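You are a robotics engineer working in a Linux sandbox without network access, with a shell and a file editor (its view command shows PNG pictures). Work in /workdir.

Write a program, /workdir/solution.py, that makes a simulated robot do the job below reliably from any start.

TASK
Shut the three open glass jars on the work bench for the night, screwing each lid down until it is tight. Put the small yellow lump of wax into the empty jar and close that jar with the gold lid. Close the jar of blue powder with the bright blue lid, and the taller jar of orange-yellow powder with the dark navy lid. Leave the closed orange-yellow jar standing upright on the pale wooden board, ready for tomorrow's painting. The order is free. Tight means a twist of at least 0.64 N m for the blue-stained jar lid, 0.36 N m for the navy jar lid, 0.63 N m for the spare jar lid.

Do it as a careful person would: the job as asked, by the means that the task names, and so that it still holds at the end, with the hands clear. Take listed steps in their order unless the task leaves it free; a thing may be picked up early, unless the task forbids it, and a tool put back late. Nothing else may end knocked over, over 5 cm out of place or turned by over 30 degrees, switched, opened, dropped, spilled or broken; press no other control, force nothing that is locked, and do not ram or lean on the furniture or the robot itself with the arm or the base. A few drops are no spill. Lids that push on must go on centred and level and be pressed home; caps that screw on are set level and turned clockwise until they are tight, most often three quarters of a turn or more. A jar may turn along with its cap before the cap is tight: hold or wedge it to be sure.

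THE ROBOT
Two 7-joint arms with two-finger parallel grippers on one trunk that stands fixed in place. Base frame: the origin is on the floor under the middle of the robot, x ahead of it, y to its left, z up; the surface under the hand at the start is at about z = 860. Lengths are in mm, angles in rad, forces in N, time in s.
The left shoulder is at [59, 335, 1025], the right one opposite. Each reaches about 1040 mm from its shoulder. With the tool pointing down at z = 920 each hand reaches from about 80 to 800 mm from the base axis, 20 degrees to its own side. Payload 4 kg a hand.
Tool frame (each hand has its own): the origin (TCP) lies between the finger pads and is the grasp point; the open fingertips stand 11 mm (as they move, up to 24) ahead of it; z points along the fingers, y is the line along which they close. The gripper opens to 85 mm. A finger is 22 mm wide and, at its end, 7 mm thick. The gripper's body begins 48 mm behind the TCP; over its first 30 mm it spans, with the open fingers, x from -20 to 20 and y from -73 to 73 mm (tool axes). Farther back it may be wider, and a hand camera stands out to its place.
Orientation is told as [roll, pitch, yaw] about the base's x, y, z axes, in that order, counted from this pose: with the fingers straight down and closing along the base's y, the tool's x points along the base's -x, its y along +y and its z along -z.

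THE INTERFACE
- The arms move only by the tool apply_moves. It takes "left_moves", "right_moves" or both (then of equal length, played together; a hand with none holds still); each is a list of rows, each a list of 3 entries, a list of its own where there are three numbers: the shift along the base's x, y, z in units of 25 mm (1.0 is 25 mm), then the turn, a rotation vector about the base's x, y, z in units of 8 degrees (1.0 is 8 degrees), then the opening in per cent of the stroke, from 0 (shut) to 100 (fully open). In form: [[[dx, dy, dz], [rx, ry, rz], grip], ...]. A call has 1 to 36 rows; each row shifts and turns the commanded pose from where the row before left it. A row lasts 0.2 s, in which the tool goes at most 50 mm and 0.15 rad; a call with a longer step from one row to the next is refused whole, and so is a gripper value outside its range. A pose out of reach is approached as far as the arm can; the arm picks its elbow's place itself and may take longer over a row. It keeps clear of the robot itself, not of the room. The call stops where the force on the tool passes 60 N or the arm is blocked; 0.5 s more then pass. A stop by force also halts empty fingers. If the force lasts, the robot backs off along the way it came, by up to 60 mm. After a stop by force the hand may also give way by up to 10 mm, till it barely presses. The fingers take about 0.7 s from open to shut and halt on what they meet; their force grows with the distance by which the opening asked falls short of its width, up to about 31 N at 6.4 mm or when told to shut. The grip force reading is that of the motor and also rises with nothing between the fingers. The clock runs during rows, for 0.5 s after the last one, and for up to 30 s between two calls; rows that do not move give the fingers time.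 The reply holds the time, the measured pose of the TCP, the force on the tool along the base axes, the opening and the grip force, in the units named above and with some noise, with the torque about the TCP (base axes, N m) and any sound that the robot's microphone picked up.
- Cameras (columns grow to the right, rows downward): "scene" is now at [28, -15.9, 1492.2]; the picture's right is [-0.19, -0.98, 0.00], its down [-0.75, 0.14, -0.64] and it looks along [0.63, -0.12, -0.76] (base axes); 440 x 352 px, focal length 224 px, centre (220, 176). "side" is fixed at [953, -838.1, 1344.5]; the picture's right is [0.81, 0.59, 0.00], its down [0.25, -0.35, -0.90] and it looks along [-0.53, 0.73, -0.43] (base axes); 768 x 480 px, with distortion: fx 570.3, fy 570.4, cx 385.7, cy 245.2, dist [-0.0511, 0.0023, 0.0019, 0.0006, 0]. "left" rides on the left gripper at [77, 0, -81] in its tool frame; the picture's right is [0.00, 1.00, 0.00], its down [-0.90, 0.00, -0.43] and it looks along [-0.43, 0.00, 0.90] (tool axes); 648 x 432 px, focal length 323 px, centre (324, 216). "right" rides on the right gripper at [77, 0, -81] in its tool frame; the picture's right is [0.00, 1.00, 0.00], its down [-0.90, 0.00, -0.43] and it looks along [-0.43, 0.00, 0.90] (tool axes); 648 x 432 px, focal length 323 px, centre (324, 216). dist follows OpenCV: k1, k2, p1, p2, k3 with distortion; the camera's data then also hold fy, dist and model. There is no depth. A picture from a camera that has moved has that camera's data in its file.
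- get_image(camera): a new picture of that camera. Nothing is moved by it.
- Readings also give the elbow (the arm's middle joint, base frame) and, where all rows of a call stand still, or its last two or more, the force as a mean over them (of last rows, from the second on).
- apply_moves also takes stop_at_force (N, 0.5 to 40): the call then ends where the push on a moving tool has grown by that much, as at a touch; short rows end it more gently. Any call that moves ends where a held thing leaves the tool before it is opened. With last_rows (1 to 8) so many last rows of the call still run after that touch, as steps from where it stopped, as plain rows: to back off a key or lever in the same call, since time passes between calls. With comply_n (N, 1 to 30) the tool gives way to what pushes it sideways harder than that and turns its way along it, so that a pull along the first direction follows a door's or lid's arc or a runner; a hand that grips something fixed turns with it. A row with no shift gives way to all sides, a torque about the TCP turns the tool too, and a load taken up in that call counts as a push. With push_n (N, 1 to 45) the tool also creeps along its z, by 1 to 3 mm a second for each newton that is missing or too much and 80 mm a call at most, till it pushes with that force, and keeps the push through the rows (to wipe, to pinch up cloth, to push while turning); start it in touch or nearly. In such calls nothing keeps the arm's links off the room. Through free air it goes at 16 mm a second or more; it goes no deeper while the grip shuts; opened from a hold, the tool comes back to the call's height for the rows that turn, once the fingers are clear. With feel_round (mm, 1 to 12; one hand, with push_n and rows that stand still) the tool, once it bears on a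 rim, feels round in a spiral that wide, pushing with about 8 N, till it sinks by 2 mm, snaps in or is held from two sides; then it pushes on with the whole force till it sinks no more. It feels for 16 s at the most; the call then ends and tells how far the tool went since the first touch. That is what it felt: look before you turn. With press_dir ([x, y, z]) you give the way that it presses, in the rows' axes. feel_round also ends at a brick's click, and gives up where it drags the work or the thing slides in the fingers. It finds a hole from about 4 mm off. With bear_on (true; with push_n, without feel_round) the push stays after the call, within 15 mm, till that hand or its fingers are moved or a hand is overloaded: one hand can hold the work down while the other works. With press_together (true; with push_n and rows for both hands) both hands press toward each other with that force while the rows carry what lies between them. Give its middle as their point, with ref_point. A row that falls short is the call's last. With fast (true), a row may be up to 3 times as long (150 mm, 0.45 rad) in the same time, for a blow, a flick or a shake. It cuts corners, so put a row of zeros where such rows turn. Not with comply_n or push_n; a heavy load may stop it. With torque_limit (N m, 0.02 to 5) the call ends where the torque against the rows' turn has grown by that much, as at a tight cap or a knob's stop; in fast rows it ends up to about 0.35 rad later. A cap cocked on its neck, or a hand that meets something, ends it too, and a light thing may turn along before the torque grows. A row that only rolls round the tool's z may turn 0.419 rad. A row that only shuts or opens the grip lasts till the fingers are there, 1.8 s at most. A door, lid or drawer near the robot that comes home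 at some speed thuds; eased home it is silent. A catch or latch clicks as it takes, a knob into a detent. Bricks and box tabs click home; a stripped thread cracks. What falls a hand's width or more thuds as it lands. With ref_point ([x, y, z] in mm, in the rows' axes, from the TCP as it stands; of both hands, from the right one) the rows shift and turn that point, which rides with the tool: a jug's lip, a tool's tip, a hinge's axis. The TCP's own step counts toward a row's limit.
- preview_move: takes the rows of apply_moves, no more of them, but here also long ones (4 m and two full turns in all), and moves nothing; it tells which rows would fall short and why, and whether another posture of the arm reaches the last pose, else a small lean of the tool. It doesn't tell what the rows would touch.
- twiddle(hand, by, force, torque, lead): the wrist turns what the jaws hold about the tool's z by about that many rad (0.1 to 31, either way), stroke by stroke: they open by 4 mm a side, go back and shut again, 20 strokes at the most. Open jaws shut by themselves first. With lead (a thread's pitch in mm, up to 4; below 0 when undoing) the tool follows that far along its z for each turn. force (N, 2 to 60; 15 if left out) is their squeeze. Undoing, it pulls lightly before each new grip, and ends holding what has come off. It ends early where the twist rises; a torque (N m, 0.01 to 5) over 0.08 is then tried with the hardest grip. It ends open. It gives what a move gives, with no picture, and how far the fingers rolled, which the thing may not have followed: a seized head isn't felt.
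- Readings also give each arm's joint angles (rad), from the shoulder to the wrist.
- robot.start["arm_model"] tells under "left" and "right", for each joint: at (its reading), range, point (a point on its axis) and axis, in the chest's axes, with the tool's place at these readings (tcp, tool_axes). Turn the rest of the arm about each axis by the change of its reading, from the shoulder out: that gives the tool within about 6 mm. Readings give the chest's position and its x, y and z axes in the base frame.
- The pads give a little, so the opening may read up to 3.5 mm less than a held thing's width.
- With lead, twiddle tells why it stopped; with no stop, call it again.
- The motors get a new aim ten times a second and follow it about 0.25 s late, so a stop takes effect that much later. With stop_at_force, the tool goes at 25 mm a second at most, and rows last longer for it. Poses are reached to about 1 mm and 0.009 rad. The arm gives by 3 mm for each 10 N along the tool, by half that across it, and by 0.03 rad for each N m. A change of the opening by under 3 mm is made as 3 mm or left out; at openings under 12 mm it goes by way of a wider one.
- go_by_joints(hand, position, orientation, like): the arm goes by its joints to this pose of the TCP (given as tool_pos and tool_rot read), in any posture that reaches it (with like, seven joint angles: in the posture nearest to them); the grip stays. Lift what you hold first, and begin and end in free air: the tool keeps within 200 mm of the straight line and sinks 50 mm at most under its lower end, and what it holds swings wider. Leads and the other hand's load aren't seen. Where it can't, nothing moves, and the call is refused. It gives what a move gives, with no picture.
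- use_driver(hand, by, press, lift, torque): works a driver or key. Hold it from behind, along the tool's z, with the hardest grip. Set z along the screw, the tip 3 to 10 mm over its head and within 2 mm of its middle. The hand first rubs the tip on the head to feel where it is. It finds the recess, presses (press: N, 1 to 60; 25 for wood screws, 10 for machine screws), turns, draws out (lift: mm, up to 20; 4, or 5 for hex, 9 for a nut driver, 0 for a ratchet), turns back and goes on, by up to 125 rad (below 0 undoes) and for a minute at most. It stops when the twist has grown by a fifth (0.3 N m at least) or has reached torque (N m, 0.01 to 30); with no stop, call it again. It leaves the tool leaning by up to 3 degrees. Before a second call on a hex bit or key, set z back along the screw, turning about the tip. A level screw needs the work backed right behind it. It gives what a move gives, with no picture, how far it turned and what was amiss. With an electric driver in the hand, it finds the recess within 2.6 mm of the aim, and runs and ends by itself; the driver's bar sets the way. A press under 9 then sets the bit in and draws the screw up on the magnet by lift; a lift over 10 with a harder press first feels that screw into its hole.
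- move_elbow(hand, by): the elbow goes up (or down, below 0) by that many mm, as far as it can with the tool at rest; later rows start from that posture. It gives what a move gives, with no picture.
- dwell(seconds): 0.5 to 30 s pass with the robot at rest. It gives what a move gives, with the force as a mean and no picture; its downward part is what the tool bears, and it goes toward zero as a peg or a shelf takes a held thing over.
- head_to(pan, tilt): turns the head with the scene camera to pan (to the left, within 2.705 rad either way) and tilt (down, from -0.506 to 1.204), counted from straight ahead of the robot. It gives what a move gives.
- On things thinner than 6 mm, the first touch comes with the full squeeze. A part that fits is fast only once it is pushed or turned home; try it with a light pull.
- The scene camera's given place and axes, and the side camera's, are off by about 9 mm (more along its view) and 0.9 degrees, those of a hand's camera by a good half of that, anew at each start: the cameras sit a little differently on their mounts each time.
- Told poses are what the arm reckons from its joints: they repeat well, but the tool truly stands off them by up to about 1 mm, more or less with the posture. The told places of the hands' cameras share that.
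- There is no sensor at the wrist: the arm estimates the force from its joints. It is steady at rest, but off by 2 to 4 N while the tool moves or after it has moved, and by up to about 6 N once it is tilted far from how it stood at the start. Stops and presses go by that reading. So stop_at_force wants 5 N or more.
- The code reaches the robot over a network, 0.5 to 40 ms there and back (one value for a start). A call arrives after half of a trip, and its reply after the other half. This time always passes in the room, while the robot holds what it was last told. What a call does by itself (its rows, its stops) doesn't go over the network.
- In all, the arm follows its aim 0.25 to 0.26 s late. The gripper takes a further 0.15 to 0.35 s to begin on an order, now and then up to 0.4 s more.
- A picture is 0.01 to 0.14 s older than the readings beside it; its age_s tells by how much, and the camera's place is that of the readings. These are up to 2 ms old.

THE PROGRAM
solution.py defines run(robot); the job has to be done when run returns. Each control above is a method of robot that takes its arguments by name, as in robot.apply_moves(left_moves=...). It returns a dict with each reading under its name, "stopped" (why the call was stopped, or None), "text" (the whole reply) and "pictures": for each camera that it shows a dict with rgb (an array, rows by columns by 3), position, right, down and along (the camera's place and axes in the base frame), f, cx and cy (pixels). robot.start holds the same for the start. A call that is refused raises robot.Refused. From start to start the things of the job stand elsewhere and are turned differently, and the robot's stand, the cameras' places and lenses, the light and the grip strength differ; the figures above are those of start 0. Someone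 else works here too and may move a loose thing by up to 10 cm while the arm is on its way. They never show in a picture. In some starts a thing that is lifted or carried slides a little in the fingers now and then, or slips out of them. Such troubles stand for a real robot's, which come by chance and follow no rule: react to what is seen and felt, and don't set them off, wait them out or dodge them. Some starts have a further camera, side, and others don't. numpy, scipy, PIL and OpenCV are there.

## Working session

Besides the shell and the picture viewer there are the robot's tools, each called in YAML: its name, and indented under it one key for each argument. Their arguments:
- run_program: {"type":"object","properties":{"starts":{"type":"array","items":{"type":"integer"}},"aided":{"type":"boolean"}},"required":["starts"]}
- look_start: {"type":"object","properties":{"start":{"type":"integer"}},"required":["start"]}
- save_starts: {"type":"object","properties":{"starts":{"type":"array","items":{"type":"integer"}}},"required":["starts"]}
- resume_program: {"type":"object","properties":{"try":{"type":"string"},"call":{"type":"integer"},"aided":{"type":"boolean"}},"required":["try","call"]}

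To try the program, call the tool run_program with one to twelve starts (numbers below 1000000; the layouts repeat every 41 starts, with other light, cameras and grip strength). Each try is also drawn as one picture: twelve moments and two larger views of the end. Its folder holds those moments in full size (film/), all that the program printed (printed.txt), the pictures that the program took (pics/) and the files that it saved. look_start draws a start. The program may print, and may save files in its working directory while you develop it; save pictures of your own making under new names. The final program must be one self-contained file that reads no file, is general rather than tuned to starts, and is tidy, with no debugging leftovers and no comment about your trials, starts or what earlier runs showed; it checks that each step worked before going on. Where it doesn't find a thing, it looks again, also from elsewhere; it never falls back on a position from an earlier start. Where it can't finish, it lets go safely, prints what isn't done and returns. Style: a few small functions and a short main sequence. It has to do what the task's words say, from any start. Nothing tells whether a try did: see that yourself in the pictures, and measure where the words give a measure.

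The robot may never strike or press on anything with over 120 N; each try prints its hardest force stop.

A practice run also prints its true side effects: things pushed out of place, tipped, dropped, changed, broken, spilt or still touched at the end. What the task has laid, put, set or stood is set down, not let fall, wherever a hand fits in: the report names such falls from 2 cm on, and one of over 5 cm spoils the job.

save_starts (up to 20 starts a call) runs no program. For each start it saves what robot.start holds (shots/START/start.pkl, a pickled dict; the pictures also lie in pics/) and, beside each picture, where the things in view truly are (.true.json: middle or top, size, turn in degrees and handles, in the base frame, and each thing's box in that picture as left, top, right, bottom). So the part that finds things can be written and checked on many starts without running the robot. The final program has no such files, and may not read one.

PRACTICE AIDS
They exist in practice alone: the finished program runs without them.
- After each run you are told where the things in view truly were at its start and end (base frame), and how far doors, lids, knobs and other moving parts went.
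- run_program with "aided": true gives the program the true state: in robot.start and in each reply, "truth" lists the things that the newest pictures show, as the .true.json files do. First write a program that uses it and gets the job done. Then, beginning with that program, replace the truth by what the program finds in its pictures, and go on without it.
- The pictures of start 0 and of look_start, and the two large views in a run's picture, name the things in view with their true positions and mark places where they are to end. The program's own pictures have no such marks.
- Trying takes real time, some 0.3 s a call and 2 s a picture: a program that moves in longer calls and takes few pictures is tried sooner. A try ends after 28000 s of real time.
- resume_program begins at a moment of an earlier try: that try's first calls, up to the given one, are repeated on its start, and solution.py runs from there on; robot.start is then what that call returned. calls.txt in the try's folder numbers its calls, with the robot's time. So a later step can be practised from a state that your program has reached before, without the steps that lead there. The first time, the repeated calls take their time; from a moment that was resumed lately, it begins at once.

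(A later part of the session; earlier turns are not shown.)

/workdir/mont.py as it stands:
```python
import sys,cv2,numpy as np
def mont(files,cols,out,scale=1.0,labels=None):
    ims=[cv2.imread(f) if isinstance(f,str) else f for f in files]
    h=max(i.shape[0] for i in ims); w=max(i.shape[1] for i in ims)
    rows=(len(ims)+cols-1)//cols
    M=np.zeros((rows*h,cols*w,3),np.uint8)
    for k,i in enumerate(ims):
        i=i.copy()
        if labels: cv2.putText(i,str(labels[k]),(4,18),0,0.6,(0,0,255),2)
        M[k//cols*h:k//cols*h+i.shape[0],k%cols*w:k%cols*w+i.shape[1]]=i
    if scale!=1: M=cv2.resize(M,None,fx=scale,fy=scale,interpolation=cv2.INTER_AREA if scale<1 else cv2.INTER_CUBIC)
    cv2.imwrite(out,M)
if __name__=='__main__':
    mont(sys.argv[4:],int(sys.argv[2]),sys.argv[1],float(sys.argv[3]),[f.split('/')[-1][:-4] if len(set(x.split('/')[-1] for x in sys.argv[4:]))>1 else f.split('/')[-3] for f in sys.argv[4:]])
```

```bash
cd /workdir && sed -n 741,1039p solution.py
```

```text
        arm.width = arm.jaws(0)
        if arm.width < thing.radius:
            arm.load = thing.pos = None
            raise Failed(f'the {thing.name} slipped out of the fingers')
    # A lid is nearly as wide as its jar, so only the camera tells surely that a closed jar has slid.
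    if isinstance(thing, Jar) and (narrower or thing.capped and lid_drop(thing, arm.look()) > 15):
        thing.pos, arm.taken_at = thing.pos - [0, 0, 35], shifted(arm.taken_at, z=35)
        raise Failed(f'the {thing.name} slid down in the fingers')


def carry(arm, *waypoints):
    """Moves the hand's load along and checks the hold; on a jar often, as one that slid down drags things along."""
    stride = 40 if isinstance(arm.load, Jar) else np.inf
    for goal in waypoints:
        for pose in way(arm.pose(), goal, int(distance(arm.pose(), goal) / stride) + 2)[1:]:
            before = arm.pose()
            try:
                arm.reach(pose, step=22)
            finally:
                arm.load.pos = arm.load.pos + (arm.pose() - before)[:3]
                check_load(arm)


def bring(scene, arm, goal):
    """Carries the hand's load to just over the goal."""
    carry(arm, *scene.plan_route(arm, goal), arm.in_reach(shifted(goal, z=20)))


def let_go(arm):
    arm.load = None
    if arm.opening != OPEN:
        arm.jaws(min(OPEN, 2 * arm.read('finger_gap') + 5))
    arm.rise()
    if arm.opening != OPEN:
        arm.jaws(OPEN)


def set_down(scene, arm):
    """Lowers the hand's load until the bench or the board bears it, and lets go."""
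    thing = arm.load
    on_bench = shifted(arm.pose(), z=BENCH - thing.pos[2])
    arm.move(shifted(on_bench, z=-40), step=3, stop_at_force=6)
    raised = arm.pose()[2] > on_bench[2] + scene.board.height / 2
    thing.pos = scene.ground(thing.pos) if raised else np.r_[thing.pos[:2], BENCH]
    let_go(arm)


def free_hands(scene):
    """Puts back whatever the hands hold and takes them out of the way."""
    for arm in scene.arms:
        with suppress(Failed, arm.robot.Refused):
            check_load(arm)
            if arm.load is not None and distance(arm.pose(), arm.taken_at) > 10:
                bring(scene, arm, arm.taken_at)
        with suppress(Failed, arm.robot.Refused):
            if arm.load is not None:
                set_down(scene, arm)
            let_go(arm)
            arm.park()


def move_jar(scene, jar, goal):
    arm, pose = scene.plan_carry(jar, goal)
    pose = approach(scene, arm, jar, pose)
    grip(arm, jar, 64, 70)
    if jar.home is None:
        jar.home = jar.pos
    bring(scene, arm, shifted(pose, *(goal - jar.pos)))
    set_down(scene, arm)
    scene.spot(jar, arm)


def make_room(scene, jar):
    """Has the jar stand where both hands can work on it."""
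    spot = scene.plan_spot(jar)
    if distance(spot, jar.pos) > 5:
        move_jar(scene, jar, spot)


# ---------------------------------------------------------------- closing a jar

def hold(scene, jar):
    """Holds the jar on the bench with the right hand; gives the hand's heading."""
    make_room(scene, jar)
    heading = HOLD_HEADINGS[cheapest(scene.closing_cost(jar, jar.pos, HOLD_HEADINGS), f'hold the {jar.name}')]
    approach(scene, scene.right, jar, jar_grasp(jar, jar.pos, heading, HOLD_TILT))
    grip(scene.right, jar, 64, 70)
    jar.pos = scene.rim(jar)
    return heading


def take_lid(scene, lid, heading):
    left, picks = scene.left, poses(lid.pos + [0, 0, LID_GRASP], HEADINGS, 0)
    costs = scene.approach_cost(left, picks, OPEN, lid) + 0.2 * np.abs(HEADINGS - heading)
    left.move(approach(scene, left, lid, picks[cheapest(costs, f'take the {lid.name}')]))
    grip(left, lid, 2 * lid.radius - 3.5, 2 * lid.radius + 2)


def level(lean, within=2.5):
    return np.linalg.norm(lean) < deg(within)


def line_up(scene, lid, lean, target):
    """Steers the held lid until the holding hand sees it level, with its lower edge at the target."""
    for _ in range(4):
        turn = STILL if level(lean) else np.r_[-lean, 0]
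        scene.left.play([((target - lid.pos) / 3, turn / 3)] * 3, ref_point=(lid.pos - scene.left.pose()[:3]).tolist())
        lean = scene.see_lid(lid, target)
        if distance(lid.pos, target) < 0.6 and level(lean):
            return


def rub_in(arm):
    """Rubs the held lid over the rim in a widening spiral until it sinks."""
    share, on_rim = np.sqrt(np.linspace(0, 1, 41)), arm.pose()[2]
    for steps in np.diff(4.5 * share * np.exp(6j * np.pi * share)).reshape(-1, 2):
        arm.play([([step.real, step.imag, 0], STILL) for step in steps], push_n=6)
        if arm.pose()[2] < on_rim - 3.5:
            return


def lower_lid(scene, lid, seat):
    """Lowers the held lid until it touches, and rubs it in if it stays on the rim; gives its lean."""
    scene.left.play([([0, 0, -1.5], STILL)] * 11, stop_at_force=6)
    scene.left.play([(STILL, STILL)] * 4, push_n=5)
    lean = scene.see_lid(lid, seat)
    if level(lean) and lid.pos[2] > seat[2] + 1.8:
        rub_in(scene.left)
        lean = scene.see_lid(lid, seat)
    return lean


def set_lid_on(scene, jar, heading):
    """Sets the held lid level on the held jar and starts it on its thread."""
    left, lid = scene.left, jar.lid
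    seat = jar.pos + [0, 0, jar.height - LID_SEAT]
    bring(scene, left, poses(seat + [0, 0, LID_GRASP], heading, 0))
    reckoned = lid.pos[2]
    lean = scene.see_lid(lid, lid.pos)
    # A camera that sees the lid too low has seen the rim too near, along its slanting line of sight.
    # Any other difference comes from the lid sliding in the fingers.
    if -3.2 < (error := lid.pos[2] - reckoned) < 0.8:
        seat = drawn_back(poses(seat, heading, 0), 1.25 * error, error)[:3]
    for _ in range(3):
        line_up(scene, lid, lean, seat + [0, 0, 9])
        lean = lower_lid(scene, lid, seat)
        if level(lean) and lid.pos[2] < seat[2] + 1.8:
            left.load, jar.capped, jar.unturned = None, True, lid.pos[2]
            scene.loose.remove(lid)
            left.play([(STILL, [0, 0, -STROKE / 10])] * 10, push_n=5)
            return
        carry(left, shifted(left.pose(), z=12))
        high_side = np.array([-lean[1], lean[0], 0]) / max(np.linalg.norm(lean), deg(2))
        seat = seat + 1.6 * high_side
    raise Failed(f'the {lid.name} does not go on')


def twist(scene):
    return (scene.left.read('torque')[2] - scene.right.read('torque')[2]) / 2


def turn_lid(scene, jar, start):
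    """Takes the lid anew and turns it clockwise for one stroke; gives the twists felt beyond the wanted one."""
    left = scene.left
    left.jaws(2 * jar.lid.radius + 12)
    left.reach(start)
    left.reach(start)                     # takes out what a long swing leaves over
    slack, beyond = twist(scene), np.zeros(1)
    if not 2 * jar.lid.radius - 3.5 < left.jaws(0) < 2 * jar.lid.radius + 2:
        raise Failed(f'the fingers missed the {jar.lid.name}')
    left.play([(STILL, [0, 0, -0.05])] * 11, torque_limit=0.4)
    # The readings are noisy and may be off, so the stroke goes on until they lie well beyond.
    while np.maximum(beyond - 0.28, 0).sum() < 0.28 and left.pose()[3] > start[3] - 2 * STROKE:
        if left.play([(STILL, [0, 0, -0.035 if beyond[-1] else -0.05])] + [(STILL, STILL)] * 2):
            raise Failed(f'the hand was stopped on the {jar.lid.name}')
        beyond = np.append(beyond, max(twist(scene) - slack - jar.tight, 0))
    return beyond


def tighten(scene, jar, heading):
    """Turns the lid until its twist has stayed beyond the wanted one; gives the highest twist felt."""
    start = poses(np.r_[scene.left.pose()[:2], jar.pos[2] + jar.height + 7], heading + STROKE, 0)
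    beyond = []
    for _ in range(3):
        beyond.extend(turn_lid(scene, jar, start))
        if sum(beyond) > 0.5:
            return jar.tight + max(beyond)
    raise Failed(f'the {jar.lid.name} does not get tight')


def close(scene, jar):
    need(jar, jar.lid)
    left, heading = scene.left, hold(scene, jar)
    if jar.capped:
        over = poses(jar.pos + [0, 0, jar.height + 40], heading, 0)
        left.travel(left.above(over))
        left.reach(over)
    else:
        take_lid(scene, jar.lid, heading)
        set_lid_on(scene, jar, heading)
    felt = tighten(scene, jar, heading)
    left.jaws(OPEN)
    left.move(shifted(left.pose(), z=35))
    scene.spot(jar, scene.right)          # it may have crept in the holding hand
    lean = scene.see_lid(jar.lid, jar.pos + [0, 0, jar.height - LID_SEAT])
    if not (level(lean, within=3.5) and jar.lid.pos[2] < jar.unturned - 1.5):
        raise Failed(f'the {jar.lid.name} is not screwed down')
    print(f'The {jar.lid.name} is tight: {felt:.2f} N m felt, {jar.tight} N m wanted.')
    left.park()
    let_go(scene.right)
    scene.spot(jar, scene.right)


# ---------------------------------------------------------------- the job

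def move_wax(scene, wax, jar):
    """Takes the wax off the bench and lets it go inside the jar's mouth."""
    arm, pick, drop = scene.plan_wax()
    pick = approach(scene, arm, wax, pick, opening=28)
    arm.move(shifted(pick, z=-12), step=1.5, stop_at_force=5)
    arm.move(shifted(arm.pose(), z=0.8))
    arm.jaws(19)
    arm.jaws(13)
    grip(arm, wax, 10, 21)
    bring(scene, arm, drawn_back(drop, 60, 60))
    drop = shifted(drop, *confirm(scene, arm, jar))
    carry(arm, shifted(drop, z=50), shifted(drop, z=36))
    arm.move(drop, step=3, stop_at_force=6)
    arm.load = None
    arm.jaws(arm.read('finger_gap') + 4)
    arm.jaws(10)
    arm.reach(shifted(drop, z=45), step=10)
    arm.jaws(OPEN)


def put_wax_in(scene):
    wax, jar = scene.wax, scene.empty
    need(jar)
    if wax.pos is not None and distance(wax.pos, jar.pos) > jar.radius:
        make_room(scene, jar)
        move_wax(scene, wax, jar)
    wax.pos = jar.pos
    inspect(scene, wax, least=0.12)
    if distance(wax.pos, jar.pos) > jar.radius:
        raise Failed('the wax is not in the jar')
    scene.loose.remove(wax)


def put_back(scene, jar):
    need(jar)
    if jar.home is not None and distance(jar.pos, jar.home) > 20:
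        move_jar(scene, jar, jar.home)


def on_board(scene, jar):
    """Looks at the board and tells whether the jar stands on it."""
    arm = inspect(scene, scene.board, least=0.3)
    if jar.pos[2] > BENCH:
        scene.spot(jar, arm)
    return jar.pos[2] > BENCH and distance(jar.pos, scene.board.pos) < 30


def put_on_board(scene, jar):
    need(jar, scene.board)
    if not on_board(scene, jar):
        move_jar(scene, jar, scene.board.pos + [0, 0, scene.board.height])
        if not on_board(scene, jar):
            raise Failed(f'the {jar.name} is not well on the board')


def attempt(scene, task, step, *arguments):
    """Runs a step; after a failure it frees the hands, looks the bench over and starts the step anew."""
    for failures in range(7):
        try:
            if failures or scene.room is None:
                scene.survey()
            step(scene, *arguments)
            return True
        except (Failed, scene.left.robot.Refused) as trouble:
            print(f'While trying to {task}: {trouble}.')
            free_hands(scene)
    print(f'Not done: {task}.')
    return False


def run(robot):
    scene = Scene(robot)
    tall, blue, empty = scene.jars
    attempt(scene, 'close the orange-yellow jar', close, tall)
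    attempt(scene, 'stand the orange-yellow jar on the board', put_on_board, tall)
    if attempt(scene, 'put the wax into the empty jar', put_wax_in):
        attempt(scene, 'close the jar with the wax', close, empty)
    else:
        print('Not done: close the jar with the wax.')
    attempt(scene, 'put the jar with the wax back', put_back, empty)
    attempt(scene, 'close the blue jar', close, blue)
    attempt(scene, 'put the blue jar back', put_back, blue)
    attempt(scene, 'leave the orange-yellow jar on the board', put_on_board, tall)
    free_hands(scene)
```

run_program:
  starts: [410,411,412,413,414,415,416,417,418,419,420,421]
  aided: false

```text
start 410: the program ran to its end; ended at 581 s after 337 calls; force stops 0; side effects: none; picture: runs/050_start410/film.png
truly, at the start (base frame, mm): wax lump middle [580.0, -327.0, 865.0], turned 104.0 degrees; spare jar middle [407.0, 74.0, 903.0], turned 94.0 degrees; blue pigment jar middle [758.0, 269.0, 903.0], turned -118.0 degrees; ochre pigment jar middle [679.0, 103.0, 918.0], turned 159.0 degrees; birch painting panel middle [442.0, -428.0, 869.0], turned 162.0 degrees; spare jar lid middle [430.0, 250.0, 865.0], turned -90.0 degrees; navy jar lid middle [490.0, 0.0, 865.0], turned -90.0 degrees; blue-stained jar lid middle [530.0, 300.0, 865.0], turned -90.0 degrees; white tissue middle [647.0, -124.0, 861.0], its own corners [[618.0, -50.0, 861.0], [577.0, -162.0, 860.0], [675.0, -198.0, 860.0], [716.0, -86.0, 862.0]], 100% lying open
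truly, at the end (base frame, mm): wax lump middle [406.0, 64.0, 870.0], turned 92.0 degrees; spare jar middle [407.0, 75.0, 903.0], turned 93.0 degrees; blue pigment jar middle [757.0, 270.0, 903.0], turned -121.0 degrees; ochre pigment jar middle [439.0, -427.0, 936.0], turned 159.0 degrees; birch painting panel middle [442.0, -428.0, 869.0], turned 162.0 degrees; navy jar lid middle [439.0, -427.0, 991.0], turned 179.0 degrees; batch stamp middle [530.0, -570.0, 899.0], turned -90.0 degrees; recipe card middle [380.0, -630.0, 860.0], its own corners [[338.0, -569.0, 860.0], [346.0, -696.0, 860.0], [422.0, -691.0, 860.0], [413.0, -564.0, 860.0]], 100% lying open; spare jar lid middle [407.0, 75.0, 943.0], turned -179.0 degrees; weighing dish middle [450.0, 690.0, 875.0], turned -90.0 degrees
truly, parts that move: right hot plate heat dial turns from 210 (shut) to 0 (open) degrees: 210 at the start, 210 to 210 on the way, 210 at the end
The navy lid is tight: 0.88 N m felt, 0.36 N m wanted.
The gold lid is tight: 1.13 N m felt, 0.63 N m wanted.
The bright blue lid is tight: 1.13 N m felt, 0.64 N m wanted.

start 411: the program ran to its end; ended at 841 s after 416 calls; force stops 1, the hardest at 60 N; side effects: none; picture: runs/050_start411/film.png
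truly, at the start (base frame, mm): wax lump middle [260.0, 54.0, 865.0], turned 26.0 degrees; spare jar middle [558.0, 211.0, 903.0], turned 28.0 degrees; blue pigment jar middle [905.0, 222.0, 903.0], turned 136.0 degrees; ochre pigment jar middle [539.0, 94.0, 918.0], turned -55.0 degrees; birch painting panel middle [749.0, -323.0, 869.0], turned 3.0 degrees; spare jar lid middle [330.0, 250.0, 865.0], turned -90.0 degrees; blue-stained jar lid middle [430.0, 300.0, 865.0], turned -90.0 degrees; navy jar lid middle [390.0, 0.0, 865.0], turned -90.0 degrees; white tissue middle [547.0, -124.0, 861.0], its own corners [[518.0, -50.0, 861.0], [477.0, -162.0, 860.0], [575.0, -198.0, 860.0], [616.0, -86.0, 862.0]], 100% lying open; lilac tissue middle [549.0, -103.0, 860.0], its own corners [[527.0, -26.0, 860.0], [476.0, -135.0, 860.0], [571.0, -179.0, 860.0], [622.0, -71.0, 860.0]], 100% lying open; pigment spoon middle [550.0, 375.0, 867.0], turned 5.0 degrees; pencil middle [571.0, -42.0, 863.0], turned 157.0 degrees; typed paper slip middle [680.0, 110.0, 860.0], its own corners [[684.0, 126.0, 860.0], [671.0, 95.0, 860.0], [676.0, 93.0, 860.0], [689.0, 124.0, 860.0]], 100% lying open
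truly, at the end (base frame, mm): wax lump middle [485.0, 180.0, 870.0], turned 39.0 degrees; spare jar middle [495.0, 184.0, 903.0], turned 23.0 degrees; blue pigment jar middle [901.0, 222.0, 903.0], turned 124.0 degrees; ochre pigment jar middle [757.0, -324.0, 936.0], turned -55.0 degrees; birch painting panel middle [749.0, -323.0, 869.0], turned 3.0 degrees; spare jar lid middle [495.0, 184.0, 943.0], turned -175.0 degrees; batch stamp middle [430.0, -570.0, 899.0], turned -90.0 degrees; pigment spoon middle [550.0, 375.0, 867.0], turned 5.0 degrees; granite grinding slab middle [565.0, 535.0, 870.0], turned -87.0 degrees; recipe card middle [280.0, -630.0, 860.0], its own corners [[238.0, -569.0, 860.0], [246.0, -696.0, 860.0], [322.0, -691.0, 860.0], [313.0, -564.0, 860.0]], 100% lying open; sponge middle [580.0, -570.0, 876.0]; weighing dish middle [350.0, 690.0, 875.0], turned -90.0 degrees; navy jar lid middle [757.0, -324.0, 991.0], turned -174.0 degrees; porcelain muller middle [485.0, 710.0, 911.0], turned -90.0 degrees
truly, parts that move: right hot plate heat dial turns from 210 (shut) to 0 (open) degrees: 210 at the start, 210 to 210 on the way, 210 at the end; left hot plate heat dial turns from 210 (shut) to 0 (open) degrees: 210 at the start, 210 to 210 on the way, 210 at the end; timer dial turns from 0 (shut) to 355 (open) degrees: 0 at the start, 0 to 0 on the way, 0 at the end
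The navy lid is tight: 1.14 N m felt, 0.36 N m wanted.
While trying to put the wax into the empty jar: the left hand did not get through (stopped in row 2 (left hand): the force on the tool passed its limit at 60 N (the readings are from after the stop); the commanded pose is now the measured one).
The gold lid is tight: 1.16 N m felt, 0.63 N m wanted.
The bright blue lid is tight: 1.26 N m felt, 0.64 N m wanted.

start 412: the program ran to its end; ended at 851 s after 462 calls; force stops 0; side effects: none; picture: runs/050_start412/film.png
truly, at the start (base frame, mm): wax lump middle [548.0, -134.0, 865.0], turned -99.0 degrees; spare jar middle [749.0, 127.0, 903.0], turned -129.0 degrees; blue pigment jar middle [766.0, 317.0, 903.0], turned 116.0 degrees; ochre pigment jar middle [764.0, -170.0, 918.0], turned -89.0 degrees; birch painting panel middle [545.0, -315.0, 869.0], turned 64.0 degrees; spare jar lid middle [480.0, 300.0, 865.0], turned -90.0 degrees; navy jar lid middle [540.0, 50.0, 865.0], turned -90.0 degrees; blue-stained jar lid middle [580.0, 350.0, 865.0], turned -90.0 degrees; white tissue middle [697.0, -74.0, 861.0], its own corners [[668.0, 0.0, 861.0], [627.0, -112.0, 860.0], [725.0, -148.0, 860.0], [766.0, -36.0, 862.0]], 100% lying open; lilac tissue middle [699.0, -53.0, 860.0], its own corners [[677.0, 24.0, 860.0], [626.0, -84.0, 860.0], [721.0, -129.0, 860.0], [772.0, -21.0, 860.0]], 100% lying open
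truly, at the end (base frame, mm): wax lump middle [769.0, 121.0, 869.0], turned -160.0 degrees; spare jar middle [749.0, 128.0, 903.0], turned -126.0 degrees; blue pigment jar middle [766.0, 318.0, 903.0], turned 118.0 degrees; ochre pigment jar middle [547.0, -311.0, 936.0], turned -88.0 degrees; birch painting panel middle [545.0, -315.0, 869.0], turned 64.0 degrees; navy jar lid middle [547.0, -311.0, 991.0], turned 175.0 degrees; recipe card middle [430.0, -580.0, 860.0], its own corners [[388.0, -519.0, 860.0], [397.0, -646.0, 860.0], [472.0, -641.0, 860.0], [463.0, -514.0, 860.0]], 100% lying open; batch stamp middle [580.0, -520.0, 899.0], turned -90.0 degrees
truly, parts that move: right hot plate heat dial turns from 210 (shut) to 0 (open) degrees: 210 at the start, 210 to 210 on the way, 210 at the end
The navy lid is tight: 1.09 N m felt, 0.36 N m wanted.
While trying to put the wax into the empty jar: the empty jar slid down in the fingers.
The gold lid is tight: 1.13 N m felt, 0.63 N m wanted.
The bright blue lid is tight: 1.43 N m felt, 0.64 N m wanted.

start 413: the program ran to its end; ended at 701 s after 368 calls; force stops 0; side effects: none; picture: runs/050_start413/film.png
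truly, at the start (base frame, mm): wax lump middle [570.0, 108.0, 865.0], turned 10.0 degrees; spare jar middle [390.0, 285.0, 903.0], turned 85.0 degrees; blue pigment jar middle [719.0, 137.0, 903.0], turned -104.0 degrees; ochre pigment jar middle [685.0, 246.0, 918.0], turned 150.0 degrees; birch painting panel middle [811.0, -297.0, 869.0], turned -5.0 degrees; spare jar lid middle [480.0, 300.0, 865.0], turned -90.0 degrees; blue-stained jar lid middle [580.0, 350.0, 865.0], turned -90.0 degrees; navy jar lid middle [540.0, 50.0, 865.0], turned -90.0 degrees; pigment spoon middle [700.0, 425.0, 867.0], turned 5.0 degrees; white tissue middle [697.0, -74.0, 861.0], its own corners [[668.0, 0.0, 861.0], [627.0, -112.0, 860.0], [725.0, -148.0, 860.0], [766.0, -36.0, 862.0]], 100% lying open; lilac tissue middle [699.0, -53.0, 860.0], its own corners [[677.0, 24.0, 860.0], [626.0, -85.0, 860.0], [721.0, -129.0, 860.0], [772.0, -21.0, 860.0]], 100% lying open
truly, at the end (base frame, mm): wax lump middle [400.0, 198.0, 870.0], turned 27.0 degrees; spare jar middle [403.0, 191.0, 903.0], turned 81.0 degrees; blue pigment jar middle [718.0, 136.0, 903.0], turned -118.0 degrees; ochre pigment jar middle [816.0, -302.0, 936.0], turned 144.0 degrees; birch painting panel middle [811.0, -297.0, 869.0], turned -5.0 degrees; spare jar lid middle [403.0, 191.0, 943.0], turned -177.0 degrees; recipe card middle [430.0, -580.0, 860.0], its own corners [[388.0, -519.0, 860.0], [396.0, -646.0, 860.0], [472.0, -641.0, 860.0], [463.0, -514.0, 860.0]], 100% lying open; batch stamp middle [580.0, -520.0, 899.0], turned -90.0 degrees
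truly, parts that move: right hot plate heat dial turns from 210 (shut) to 0 (open) degrees: 210 at the start, 210 to 210 on the way, 210 at the end
The navy lid is tight: 1.05 N m felt, 0.36 N m wanted.
While trying to put the wax into the empty jar: the empty jar has been moved.
The gold lid is tight: 1.24 N m felt, 0.63 N m wanted.
The bright blue lid is tight: 1.19 N m felt, 0.64 N m wanted.

start 414: the simulator could not run this start; take another

start 415: the program ran to its end; ended at 635 s after 371 calls; force stops 0; side effects: none; picture: runs/050_start415/film.png
truly, at the start (base frame, mm): wax lump middle [375.0, -183.0, 865.0], turned -44.0 degrees; spare jar middle [559.0, 110.0, 903.0], turned -6.0 degrees; blue pigment jar middle [862.0, 281.0, 903.0], turned 24.0 degrees; ochre pigment jar middle [698.0, -94.0, 918.0], turned 75.0 degrees; birch painting panel middle [518.0, -388.0, 869.0], turned -3.0 degrees; white tissue middle [497.0, -74.0, 861.0], its own corners [[468.0, 0.0, 861.0], [427.0, -112.0, 860.0], [525.0, -148.0, 860.0], [566.0, -36.0, 862.0]], 100% lying open; lilac tissue middle [499.0, -53.0, 860.0], its own corners [[477.0, 24.0, 860.0], [426.0, -85.0, 860.0], [521.0, -129.0, 860.0], [572.0, -21.0, 860.0]], 100% lying open; pencil middle [521.0, 8.0, 863.0], turned 157.0 degrees; blue-stained jar lid middle [380.0, 350.0, 865.0], turned -90.0 degrees; spare jar lid middle [280.0, 300.0, 865.0], turned -90.0 degrees; navy jar lid middle [340.0, 50.0, 865.0], turned -90.0 degrees; tin of yellow wax middle [711.0, 8.0, 918.0], turned -90.0 degrees; pigment spoon middle [500.0, 425.0, 867.0], turned 5.0 degrees; typed paper slip middle [630.0, 160.0, 860.0], its own corners [[634.0, 176.0, 860.0], [621.0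, 145.0, 860.0], [626.0, 143.0, 860.0], [639.0, 174.0, 860.0]], 100% lying open
truly, at the end (base frame, mm): wax lump middle [558.0, 91.0, 870.0], turned 16.0 degrees; spare jar middle [559.0, 111.0, 903.0], turned -12.0 degrees; blue pigment jar middle [861.0, 279.0, 903.0], turned 23.0 degrees; ochre pigment jar middle [522.0, -388.0, 936.0], turned 76.0 degrees; birch painting panel middle [518.0, -388.0, 869.0], turned -3.0 degrees; navy jar lid middle [522.0, -388.0, 991.0], turned 174.0 degrees; batch stamp middle [380.0, -520.0, 899.0], turned -90.0 degrees; pigment spoon middle [500.0, 425.0, 867.0], turned 5.0 degrees; sponge middle [530.0, -520.0, 876.0]; granite grinding slab middle [515.0, 585.0, 870.0], turned -87.0 degrees; recipe card middle [230.0, -580.0, 860.0], its own corners [[188.0, -519.0, 860.0], [196.0, -646.0, 860.0], [272.0, -641.0, 860.0], [263.0, -514.0, 860.0]], 100% lying open; spare jar lid middle [559.0, 111.0, 943.0], turned 168.0 degrees; right hot plate heat dial middle [699.0, 475.0, 903.0], turned to 210.0 degrees (shut 210.0, open 0.0)
truly, parts that move: right hot plate heat dial turns from 210 (shut) to 0 (open) degrees: 210 at the start, 210 to 210 on the way, 210 at the end; timer dial turns from 0 (shut) to 355 (open) degrees: 0 at the start, 0 to 0 on the way, 0 at the end
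The navy lid is tight: 0.95 N m felt, 0.36 N m wanted.
The gold lid is tight: 1.45 N m felt, 0.63 N m wanted.
The bright blue lid is tight: 1.09 N m felt, 0.64 N m wanted.

start 416: the simulator could not run this start; take another

start 417: the program ran to its end; ended at 856 s after 464 calls; force stops 0; side effects: none; picture: runs/050_start417/film.png
truly, at the start (base frame, mm): wax lump middle [612.0, -225.0, 865.0], turned 127.0 degrees; spare jar middle [424.0, 344.0, 903.0], turned 26.0 degrees; blue pigment jar middle [993.0, 243.0, 903.0], turned 2.0 degrees; ochre pigment jar middle [724.0, 74.0, 918.0], turned -114.0 degrees; birch painting panel middle [755.0, -299.0, 869.0], turned 176.0 degrees; navy jar lid middle [490.0, 0.0, 865.0], turned -90.0 degrees; white tissue middle [647.0, -124.0, 861.0], its own corners [[618.0, -50.0, 861.0], [577.0, -162.0, 860.0], [675.0, -198.0, 860.0], [716.0, -86.0, 862.0]], 100% lying open; lilac tissue middle [649.0, -103.0, 860.0], its own corners [[627.0, -26.0, 860.0], [576.0, -135.0, 860.0], [671.0, -179.0, 860.0], [722.0, -71.0, 860.0]], 100% lying open; spare jar lid middle [430.0, 250.0, 865.0], turned -90.0 degrees; pencil middle [671.0, -42.0, 863.0], turned 157.0 degrees; blue-stained jar lid middle [530.0, 300.0, 865.0], turned -90.0 degrees
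truly, at the end (base frame, mm): wax lump middle [427.0, 339.0, 870.0], turned 155.0 degrees; spare jar middle [426.0, 346.0, 903.0], turned 23.0 degrees; blue pigment jar middle [979.0, 248.0, 903.0], turned -3.0 degrees; ochre pigment jar middle [760.0, -300.0, 936.0], turned -114.0 degrees; birch painting panel middle [755.0, -299.0, 869.0], turned 176.0 degrees; spare jar lid middle [426.0, 346.0, 943.0], turned -177.0 degrees; batch stamp middle [530.0, -570.0, 899.0], turned -90.0 degrees; recipe card middle [380.0, -630.0, 860.0], its own corners [[338.0, -569.0, 860.0], [346.0, -696.0, 860.0], [422.0, -691.0, 860.0], [413.0, -564.0, 860.0]], 100% lying open; weighing dish middle [450.0, 690.0, 875.0], turned -90.0 degrees
truly, parts that move: right hot plate heat dial turns from 210 (shut) to 0 (open) degrees: 210 at the start, 210 to 210 on the way, 210 at the end
The navy lid is tight: 1.14 N m felt, 0.36 N m wanted.
The gold lid is tight: 1.45 N m felt, 0.63 N m wanted.
The bright blue lid is tight: 1.29 N m felt, 0.64 N m wanted.
While trying to put the blue jar back: the blue jar slipped out of the fingers.

start 418: the program ran to its end; ended at 923 s after 465 calls; force stops 0; side effects: none; picture: runs/050_start418/film.png
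truly, at the start (base frame, mm): wax lump middle [465.0, 83.0, 865.0], turned -17.0 degrees; spare jar middle [394.0, 39.0, 903.0], turned -119.0 degrees; blue pigment jar middle [687.0, 247.0, 903.0], turned -39.0 degrees; ochre pigment jar middle [690.0, 143.0, 918.0], turned 79.0 degrees; birch painting panel middle [588.0, -253.0, 869.0], turned -28.0 degrees; spare jar lid middle [480.0, 300.0, 865.0], turned -90.0 degrees; navy jar lid middle [540.0, 50.0, 865.0], turned -90.0 degrees; blue-stained jar lid middle [580.0, 350.0, 865.0], turned -90.0 degrees; white tissue middle [697.0, -74.0, 861.0], its own corners [[668.0, 0.0, 861.0], [627.0, -112.0, 860.0], [725.0, -148.0, 860.0], [766.0, -36.0, 862.0]], 100% lying open; lilac tissue middle [699.0, -53.0, 860.0], its own corners [[677.0, 24.0, 860.0], [626.0, -85.0, 860.0], [721.0, -129.0, 860.0], [772.0, -21.0, 860.0]], 100% lying open; pencil middle [721.0, 8.0, 863.0], turned 157.0 degrees
truly, at the end (base frame, mm): wax lump middle [398.0, 24.0, 870.0], turned 43.0 degrees; spare jar middle [393.0, 39.0, 903.0], turned -119.0 degrees; blue pigment jar middle [686.0, 245.0, 903.0], turned -55.0 degrees; ochre pigment jar middle [591.0, -256.0, 936.0], turned 64.0 degrees; birch painting panel middle [588.0, -253.0, 869.0], turned -28.0 degrees; navy jar lid middle [591.0, -256.0, 991.0], turned 162.0 degrees; recipe card middle [430.0, -580.0, 860.0], its own corners [[388.0, -519.0, 860.0], [396.0, -646.0, 860.0], [472.0, -641.0, 860.0], [463.0, -514.0, 860.0]], 100% lying open; batch stamp middle [580.0, -520.0, 899.0], turned -90.0 degrees; blue-stained jar lid middle [686.0, 245.0, 943.0], turned 149.0 degrees; spare jar lid middle [393.0, 39.0, 943.0], turned -177.0 degrees
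truly, parts that move: right hot plate heat dial turns from 210 (shut) to 0 (open) degrees: 210 at the start, 210 to 210 on the way, 210 at the end
The navy lid is tight: 1.02 N m felt, 0.36 N m wanted.
While trying to stand the orange-yellow jar on the board: the orange-yellow jar slid down in the fingers.
While trying to put the wax into the empty jar: the empty jar slid down in the fingers.
The gold lid is tight: 1.16 N m felt, 0.63 N m wanted.
The bright blue lid is tight: 1.08 N m felt, 0.64 N m wanted.

start 419: the program ran to its end; ended at 1472 s after 720 calls; force stops 0; side effects: none; picture: runs/050_start419/film.png
truly, at the start (base frame, mm): wax lump middle [458.0, -200.0, 865.0], turned -115.0 degrees; spare jar middle [336.0, 206.0, 903.0], turned -62.0 degrees; blue pigment jar middle [682.0, 241.0, 903.0], turned -156.0 degrees; ochre pigment jar middle [892.0, -190.0, 918.0], turned 130.0 degrees; birch painting panel middle [484.0, -400.0, 869.0], turned -136.0 degrees; spare jar lid middle [430.0, 250.0, 865.0], turned -90.0 degrees; blue-stained jar lid middle [530.0, 300.0, 865.0], turned -90.0 degrees; navy jar lid middle [490.0, 0.0, 865.0], turned -90.0 degrees; white tissue middle [647.0, -124.0, 861.0], its own corners [[618.0, -50.0, 861.0], [577.0, -162.0, 860.0], [675.0, -198.0, 860.0], [716.0, -86.0, 862.0]], 100% lying open; lilac tissue middle [649.0, -103.0, 860.0], its own corners [[627.0, -26.0, 860.0], [576.0, -135.0, 860.0], [671.0, -179.0, 860.0], [722.0, -71.0, 860.0]], 100% lying open; pencil middle [671.0, -42.0, 863.0], turned 157.0 degrees; pigment spoon middle [650.0, 375.0, 867.0], turned 5.0 degrees
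truly, at the end (base frame, mm): wax lump middle [322.0, 204.0, 869.0], turned -96.0 degrees; spare jar middle [335.0, 204.0, 903.0], turned -58.0 degrees; blue pigment jar middle [682.0, 239.0, 903.0], turned -169.0 degrees; ochre pigment jar middle [487.0, -398.0, 936.0], turned 117.0 degrees; birch painting panel middle [484.0, -400.0, 869.0], turned -136.0 degrees; navy jar lid middle [487.0, -398.0, 991.0], turned 166.0 degrees; spare jar lid middle [335.0, 204.0, 943.0], turned -177.0 degrees; batch stamp middle [530.0, -570.0, 899.0], turned -90.0 degrees; recipe card middle [380.0, -630.0, 860.0], its own corners [[338.0, -569.0, 860.0], [346.0, -696.0, 860.0], [422.0, -691.0, 860.0], [413.0, -564.0, 860.0]], 100% lying open; blue-stained jar lid middle [682.0, 239.0, 943.0], turned 167.0 degrees; weighing dish middle [450.0, 690.0, 875.0], turned -90.0 degrees
truly, parts that move: right hot plate heat dial turns from 210 (shut) to 0 (open) degrees: 210 at the start, 210 to 210 on the way, 210 at the end
While trying to close the orange-yellow jar: the navy lid does not go on.
The navy lid is tight: 0.78 N m felt, 0.36 N m wanted.
While trying to stand the orange-yellow jar on the board: the orange-yellow jar slid down in the fingers.
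While trying to stand the orange-yellow jar on the board: the orange-yellow jar slid down in the fingers.
While trying to put the wax into the empty jar: the empty jar slid down in the fingers.
The gold lid is tight: 0.94 N m felt, 0.63 N m wanted.
The bright blue lid is tight: 0.92 N m felt, 0.64 N m wanted.

start 420: the program ran to its end; ended at 705 s after 400 calls; force stops 0; side effects: none; picture: runs/050_start420/film.png
truly, at the start (base frame, mm): wax lump middle [511.0, -174.0, 865.0], turned -82.0 degrees; spare jar middle [771.0, 64.0, 903.0], turned -27.0 degrees; blue pigment jar middle [775.0, 231.0, 903.0], turned 25.0 degrees; ochre pigment jar middle [894.0, -158.0, 918.0], turned 176.0 degrees; birch painting panel middle [611.0, -333.0, 869.0], turned -1.0 degrees; navy jar lid middle [540.0, 0.0, 865.0], turned -90.0 degrees; spare jar lid middle [480.0, 250.0, 865.0], turned -90.0 degrees; white tissue middle [697.0, -124.0, 861.0], its own corners [[668.0, -50.0, 861.0], [627.0, -162.0, 860.0], [725.0, -198.0, 860.0], [766.0, -86.0, 862.0]], 100% lying open; lilac tissue middle [699.0, -103.0, 860.0], its own corners [[677.0, -26.0, 860.0], [626.0, -135.0, 860.0], [721.0, -179.0, 860.0], [772.0, -71.0, 860.0]], 100% lying open; pencil middle [721.0, -42.0, 863.0], turned 157.0 degrees; blue-stained jar lid middle [580.0, 300.0, 865.0], turned -90.0 degrees
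truly, at the end (base frame, mm): wax lump middle [773.0, 62.0, 870.0], turned -72.0 degrees; spare jar middle [771.0, 64.0, 903.0], turned -36.0 degrees; blue pigment jar middle [775.0, 231.0, 903.0], turned 24.0 degrees; ochre pigment jar middle [618.0, -332.0, 936.0], turned 179.0 degrees; birch painting panel middle [611.0, -333.0, 869.0], turned -1.0 degrees; navy jar lid middle [618.0, -332.0, 991.0], turned 175.0 degrees; batch stamp middle [580.0, -570.0, 899.0], turned -90.0 degrees; recipe card middle [430.0, -630.0, 860.0], its own corners [[388.0, -569.0, 860.0], [396.0, -696.0, 860.0], [472.0, -691.0, 860.0], [463.0, -564.0, 860.0]], 100% lying open
truly, parts that move: right hot plate heat dial turns from 210 (shut) to 0 (open) degrees: 210 at the start, 210 to 210 on the way, 210 at the end
The navy lid is tight: 0.99 N m felt, 0.36 N m wanted.
The gold lid is tight: 1.34 N m felt, 0.63 N m wanted.
The bright blue lid is tight: 1.19 N m felt, 0.64 N m wanted.

start 421: the program ran to its end; ended at 656 s after 379 calls; force stops 0; side effects: none; picture: runs/050_start421/film.png
truly, at the start (base frame, mm): wax lump middle [434.0, -105.0, 865.0], turned 12.0 degrees; spare jar middle [504.0, 137.0, 903.0], turned -158.0 degrees; blue pigment jar middle [751.0, 324.0, 903.0], turned -9.0 degrees; ochre pigment jar middle [612.0, 206.0, 918.0], turned -5.0 degrees; birch painting panel middle [522.0, -366.0, 869.0], turned 96.0 degrees; navy jar lid middle [490.0, 50.0, 865.0], turned -90.0 degrees; spare jar lid middle [430.0, 300.0, 865.0], turned -90.0 degrees; blue-stained jar lid middle [530.0, 350.0, 865.0], turned -90.0 degrees; white tissue middle [647.0, -74.0, 861.0], its own corners [[618.0, 0.0, 861.0], [577.0,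 -112.0, 860.0], [675.0, -148.0, 860.0], [716.0, -36.0, 862.0]], 100% lying open; lilac tissue middle [649.0, -53.0, 860.0], its own corners [[627.0, 24.0, 860.0], [576.0, -85.0, 860.0], [671.0, -129.0, 860.0], [722.0, -21.0, 860.0]], 100% lying open; pencil middle [671.0, 8.0, 863.0], turned 157.0 degrees
truly, at the end (base frame, mm): wax lump middle [502.0, 138.0, 872.0], turned -1.0 degrees; spare jar middle [503.0, 137.0, 903.0], turned -158.0 degrees; blue pigment jar middle [753.0, 324.0, 903.0], turned -12.0 degrees; ochre pigment jar middle [521.0, -360.0, 936.0], turned -14.0 degrees; birch painting panel middle [522.0, -366.0, 869.0], turned 96.0 degrees; navy jar lid middle [521.0, -360.0, 991.0], turned 142.0 degrees; batch stamp middle [530.0, -520.0, 899.0], turned -90.0 degrees; recipe card middle [380.0, -580.0, 860.0], its own corners [[338.0, -519.0, 860.0], [346.0, -646.0, 860.0], [422.0, -641.0, 860.0], [413.0, -514.0, 860.0]], 100% lying open; spare jar lid middle [503.0, 137.0, 943.0], turned -175.0 degrees
truly, parts that move: right hot plate heat dial turns from 210 (shut) to 0 (open) degrees: 210 at the start, 210 to 210 on the way, 210 at the end
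The navy lid is tight: 0.72 N m felt, 0.36 N m wanted.
The gold lid is tight: 0.87 N m felt, 0.63 N m wanted.
The bright blue lid is tight: 0.87 N m felt, 0.64 N m wanted.
```

```bash
cd /workdir && python - <<'E'
import glob,cv2,numpy as np
from mont import mont
ims=[];lab=[]
for r in sorted(glob.glob('runs/050_start*')):
    F=sorted(glob.glob(r+'/film/*.png'))
    if not F: continue
    f=F[-1]
    im=cv2.imread(f); h,w=im.shape[:2]
    im=im[int(.15*h):int(.78*h),70:570]
    ims.append(cv2.resize(im,(750,378),interpolation=cv2.INTER_CUBIC)); lab.append(r[14:]+' '+f.split('_')[-1])
mont(ims,2,'v/b.png',1.0,lab)
E
awk '$2>330 && $2<480' runs/050_start411/calls.txt | cut -c1-200; ls runs/050_start411/pics | wc -l
```

```text
173 332.3 s go_by_joints
174 332.3 s get_image
175 339.9 s go_by_joints
176 339.9 s get_image
177 343.3 s go_by_joints
178 343.3 s get_image
179 352.8 s go_by_joints
180 352.8 s get_image
181 360.9 s go_by_joints
182 360.9 s get_image
183 364.4 s go_by_joints
184 364.4 s get_image
185 373.1 s go_by_joints
186 377.9 s go_by_joints
187 377.9 s get_image
188 380.3 s go_by_joints
189 380.4 s get_image
190 384.6 s go_by_joints
191 384.6 s get_image
192 389.1 s go_by_joints
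193 389.2 s get_image
194 394.6 s go_by_joints
195 394.7 s get_image
196 404.4 s go_by_joints
197 404.5 s get_image
198 411.9 s go_by_joints
199 411.9 s get_image
200 415.7 s go_by_joints
201 415.7 s get_image
202 422.8 s go_by_joints
203 436.2 s go_by_joints
204 436.2 s get_image
205 437.6 s apply_moves
206 437.7 s get_image
207 439.5 s apply_moves
208 442.9 s apply_moves
209 444.7 s apply_moves
210 445.6 s apply_moves
211 447.1 s apply_moves
212 448.6 s apply_moves
213 449.8 s apply_moves
214 452.9 s apply_moves
215 453.8 s apply_moves
216 456.9 s apply_moves
217 457.7 s apply_moves
218 457.7 s get_image
219 459.2 s apply_moves
220 459.9 s apply_moves
221 463.1 s apply_moves
222 464.6 s apply_moves
223 465.9 s apply_moves
224 467.4 s apply_moves
225 469.6 s apply_moves
226 470.7 s apply_moves
227 471.4 s apply_moves
228 476.0 s go_by_joints
229 476.0 s get_image
244
```

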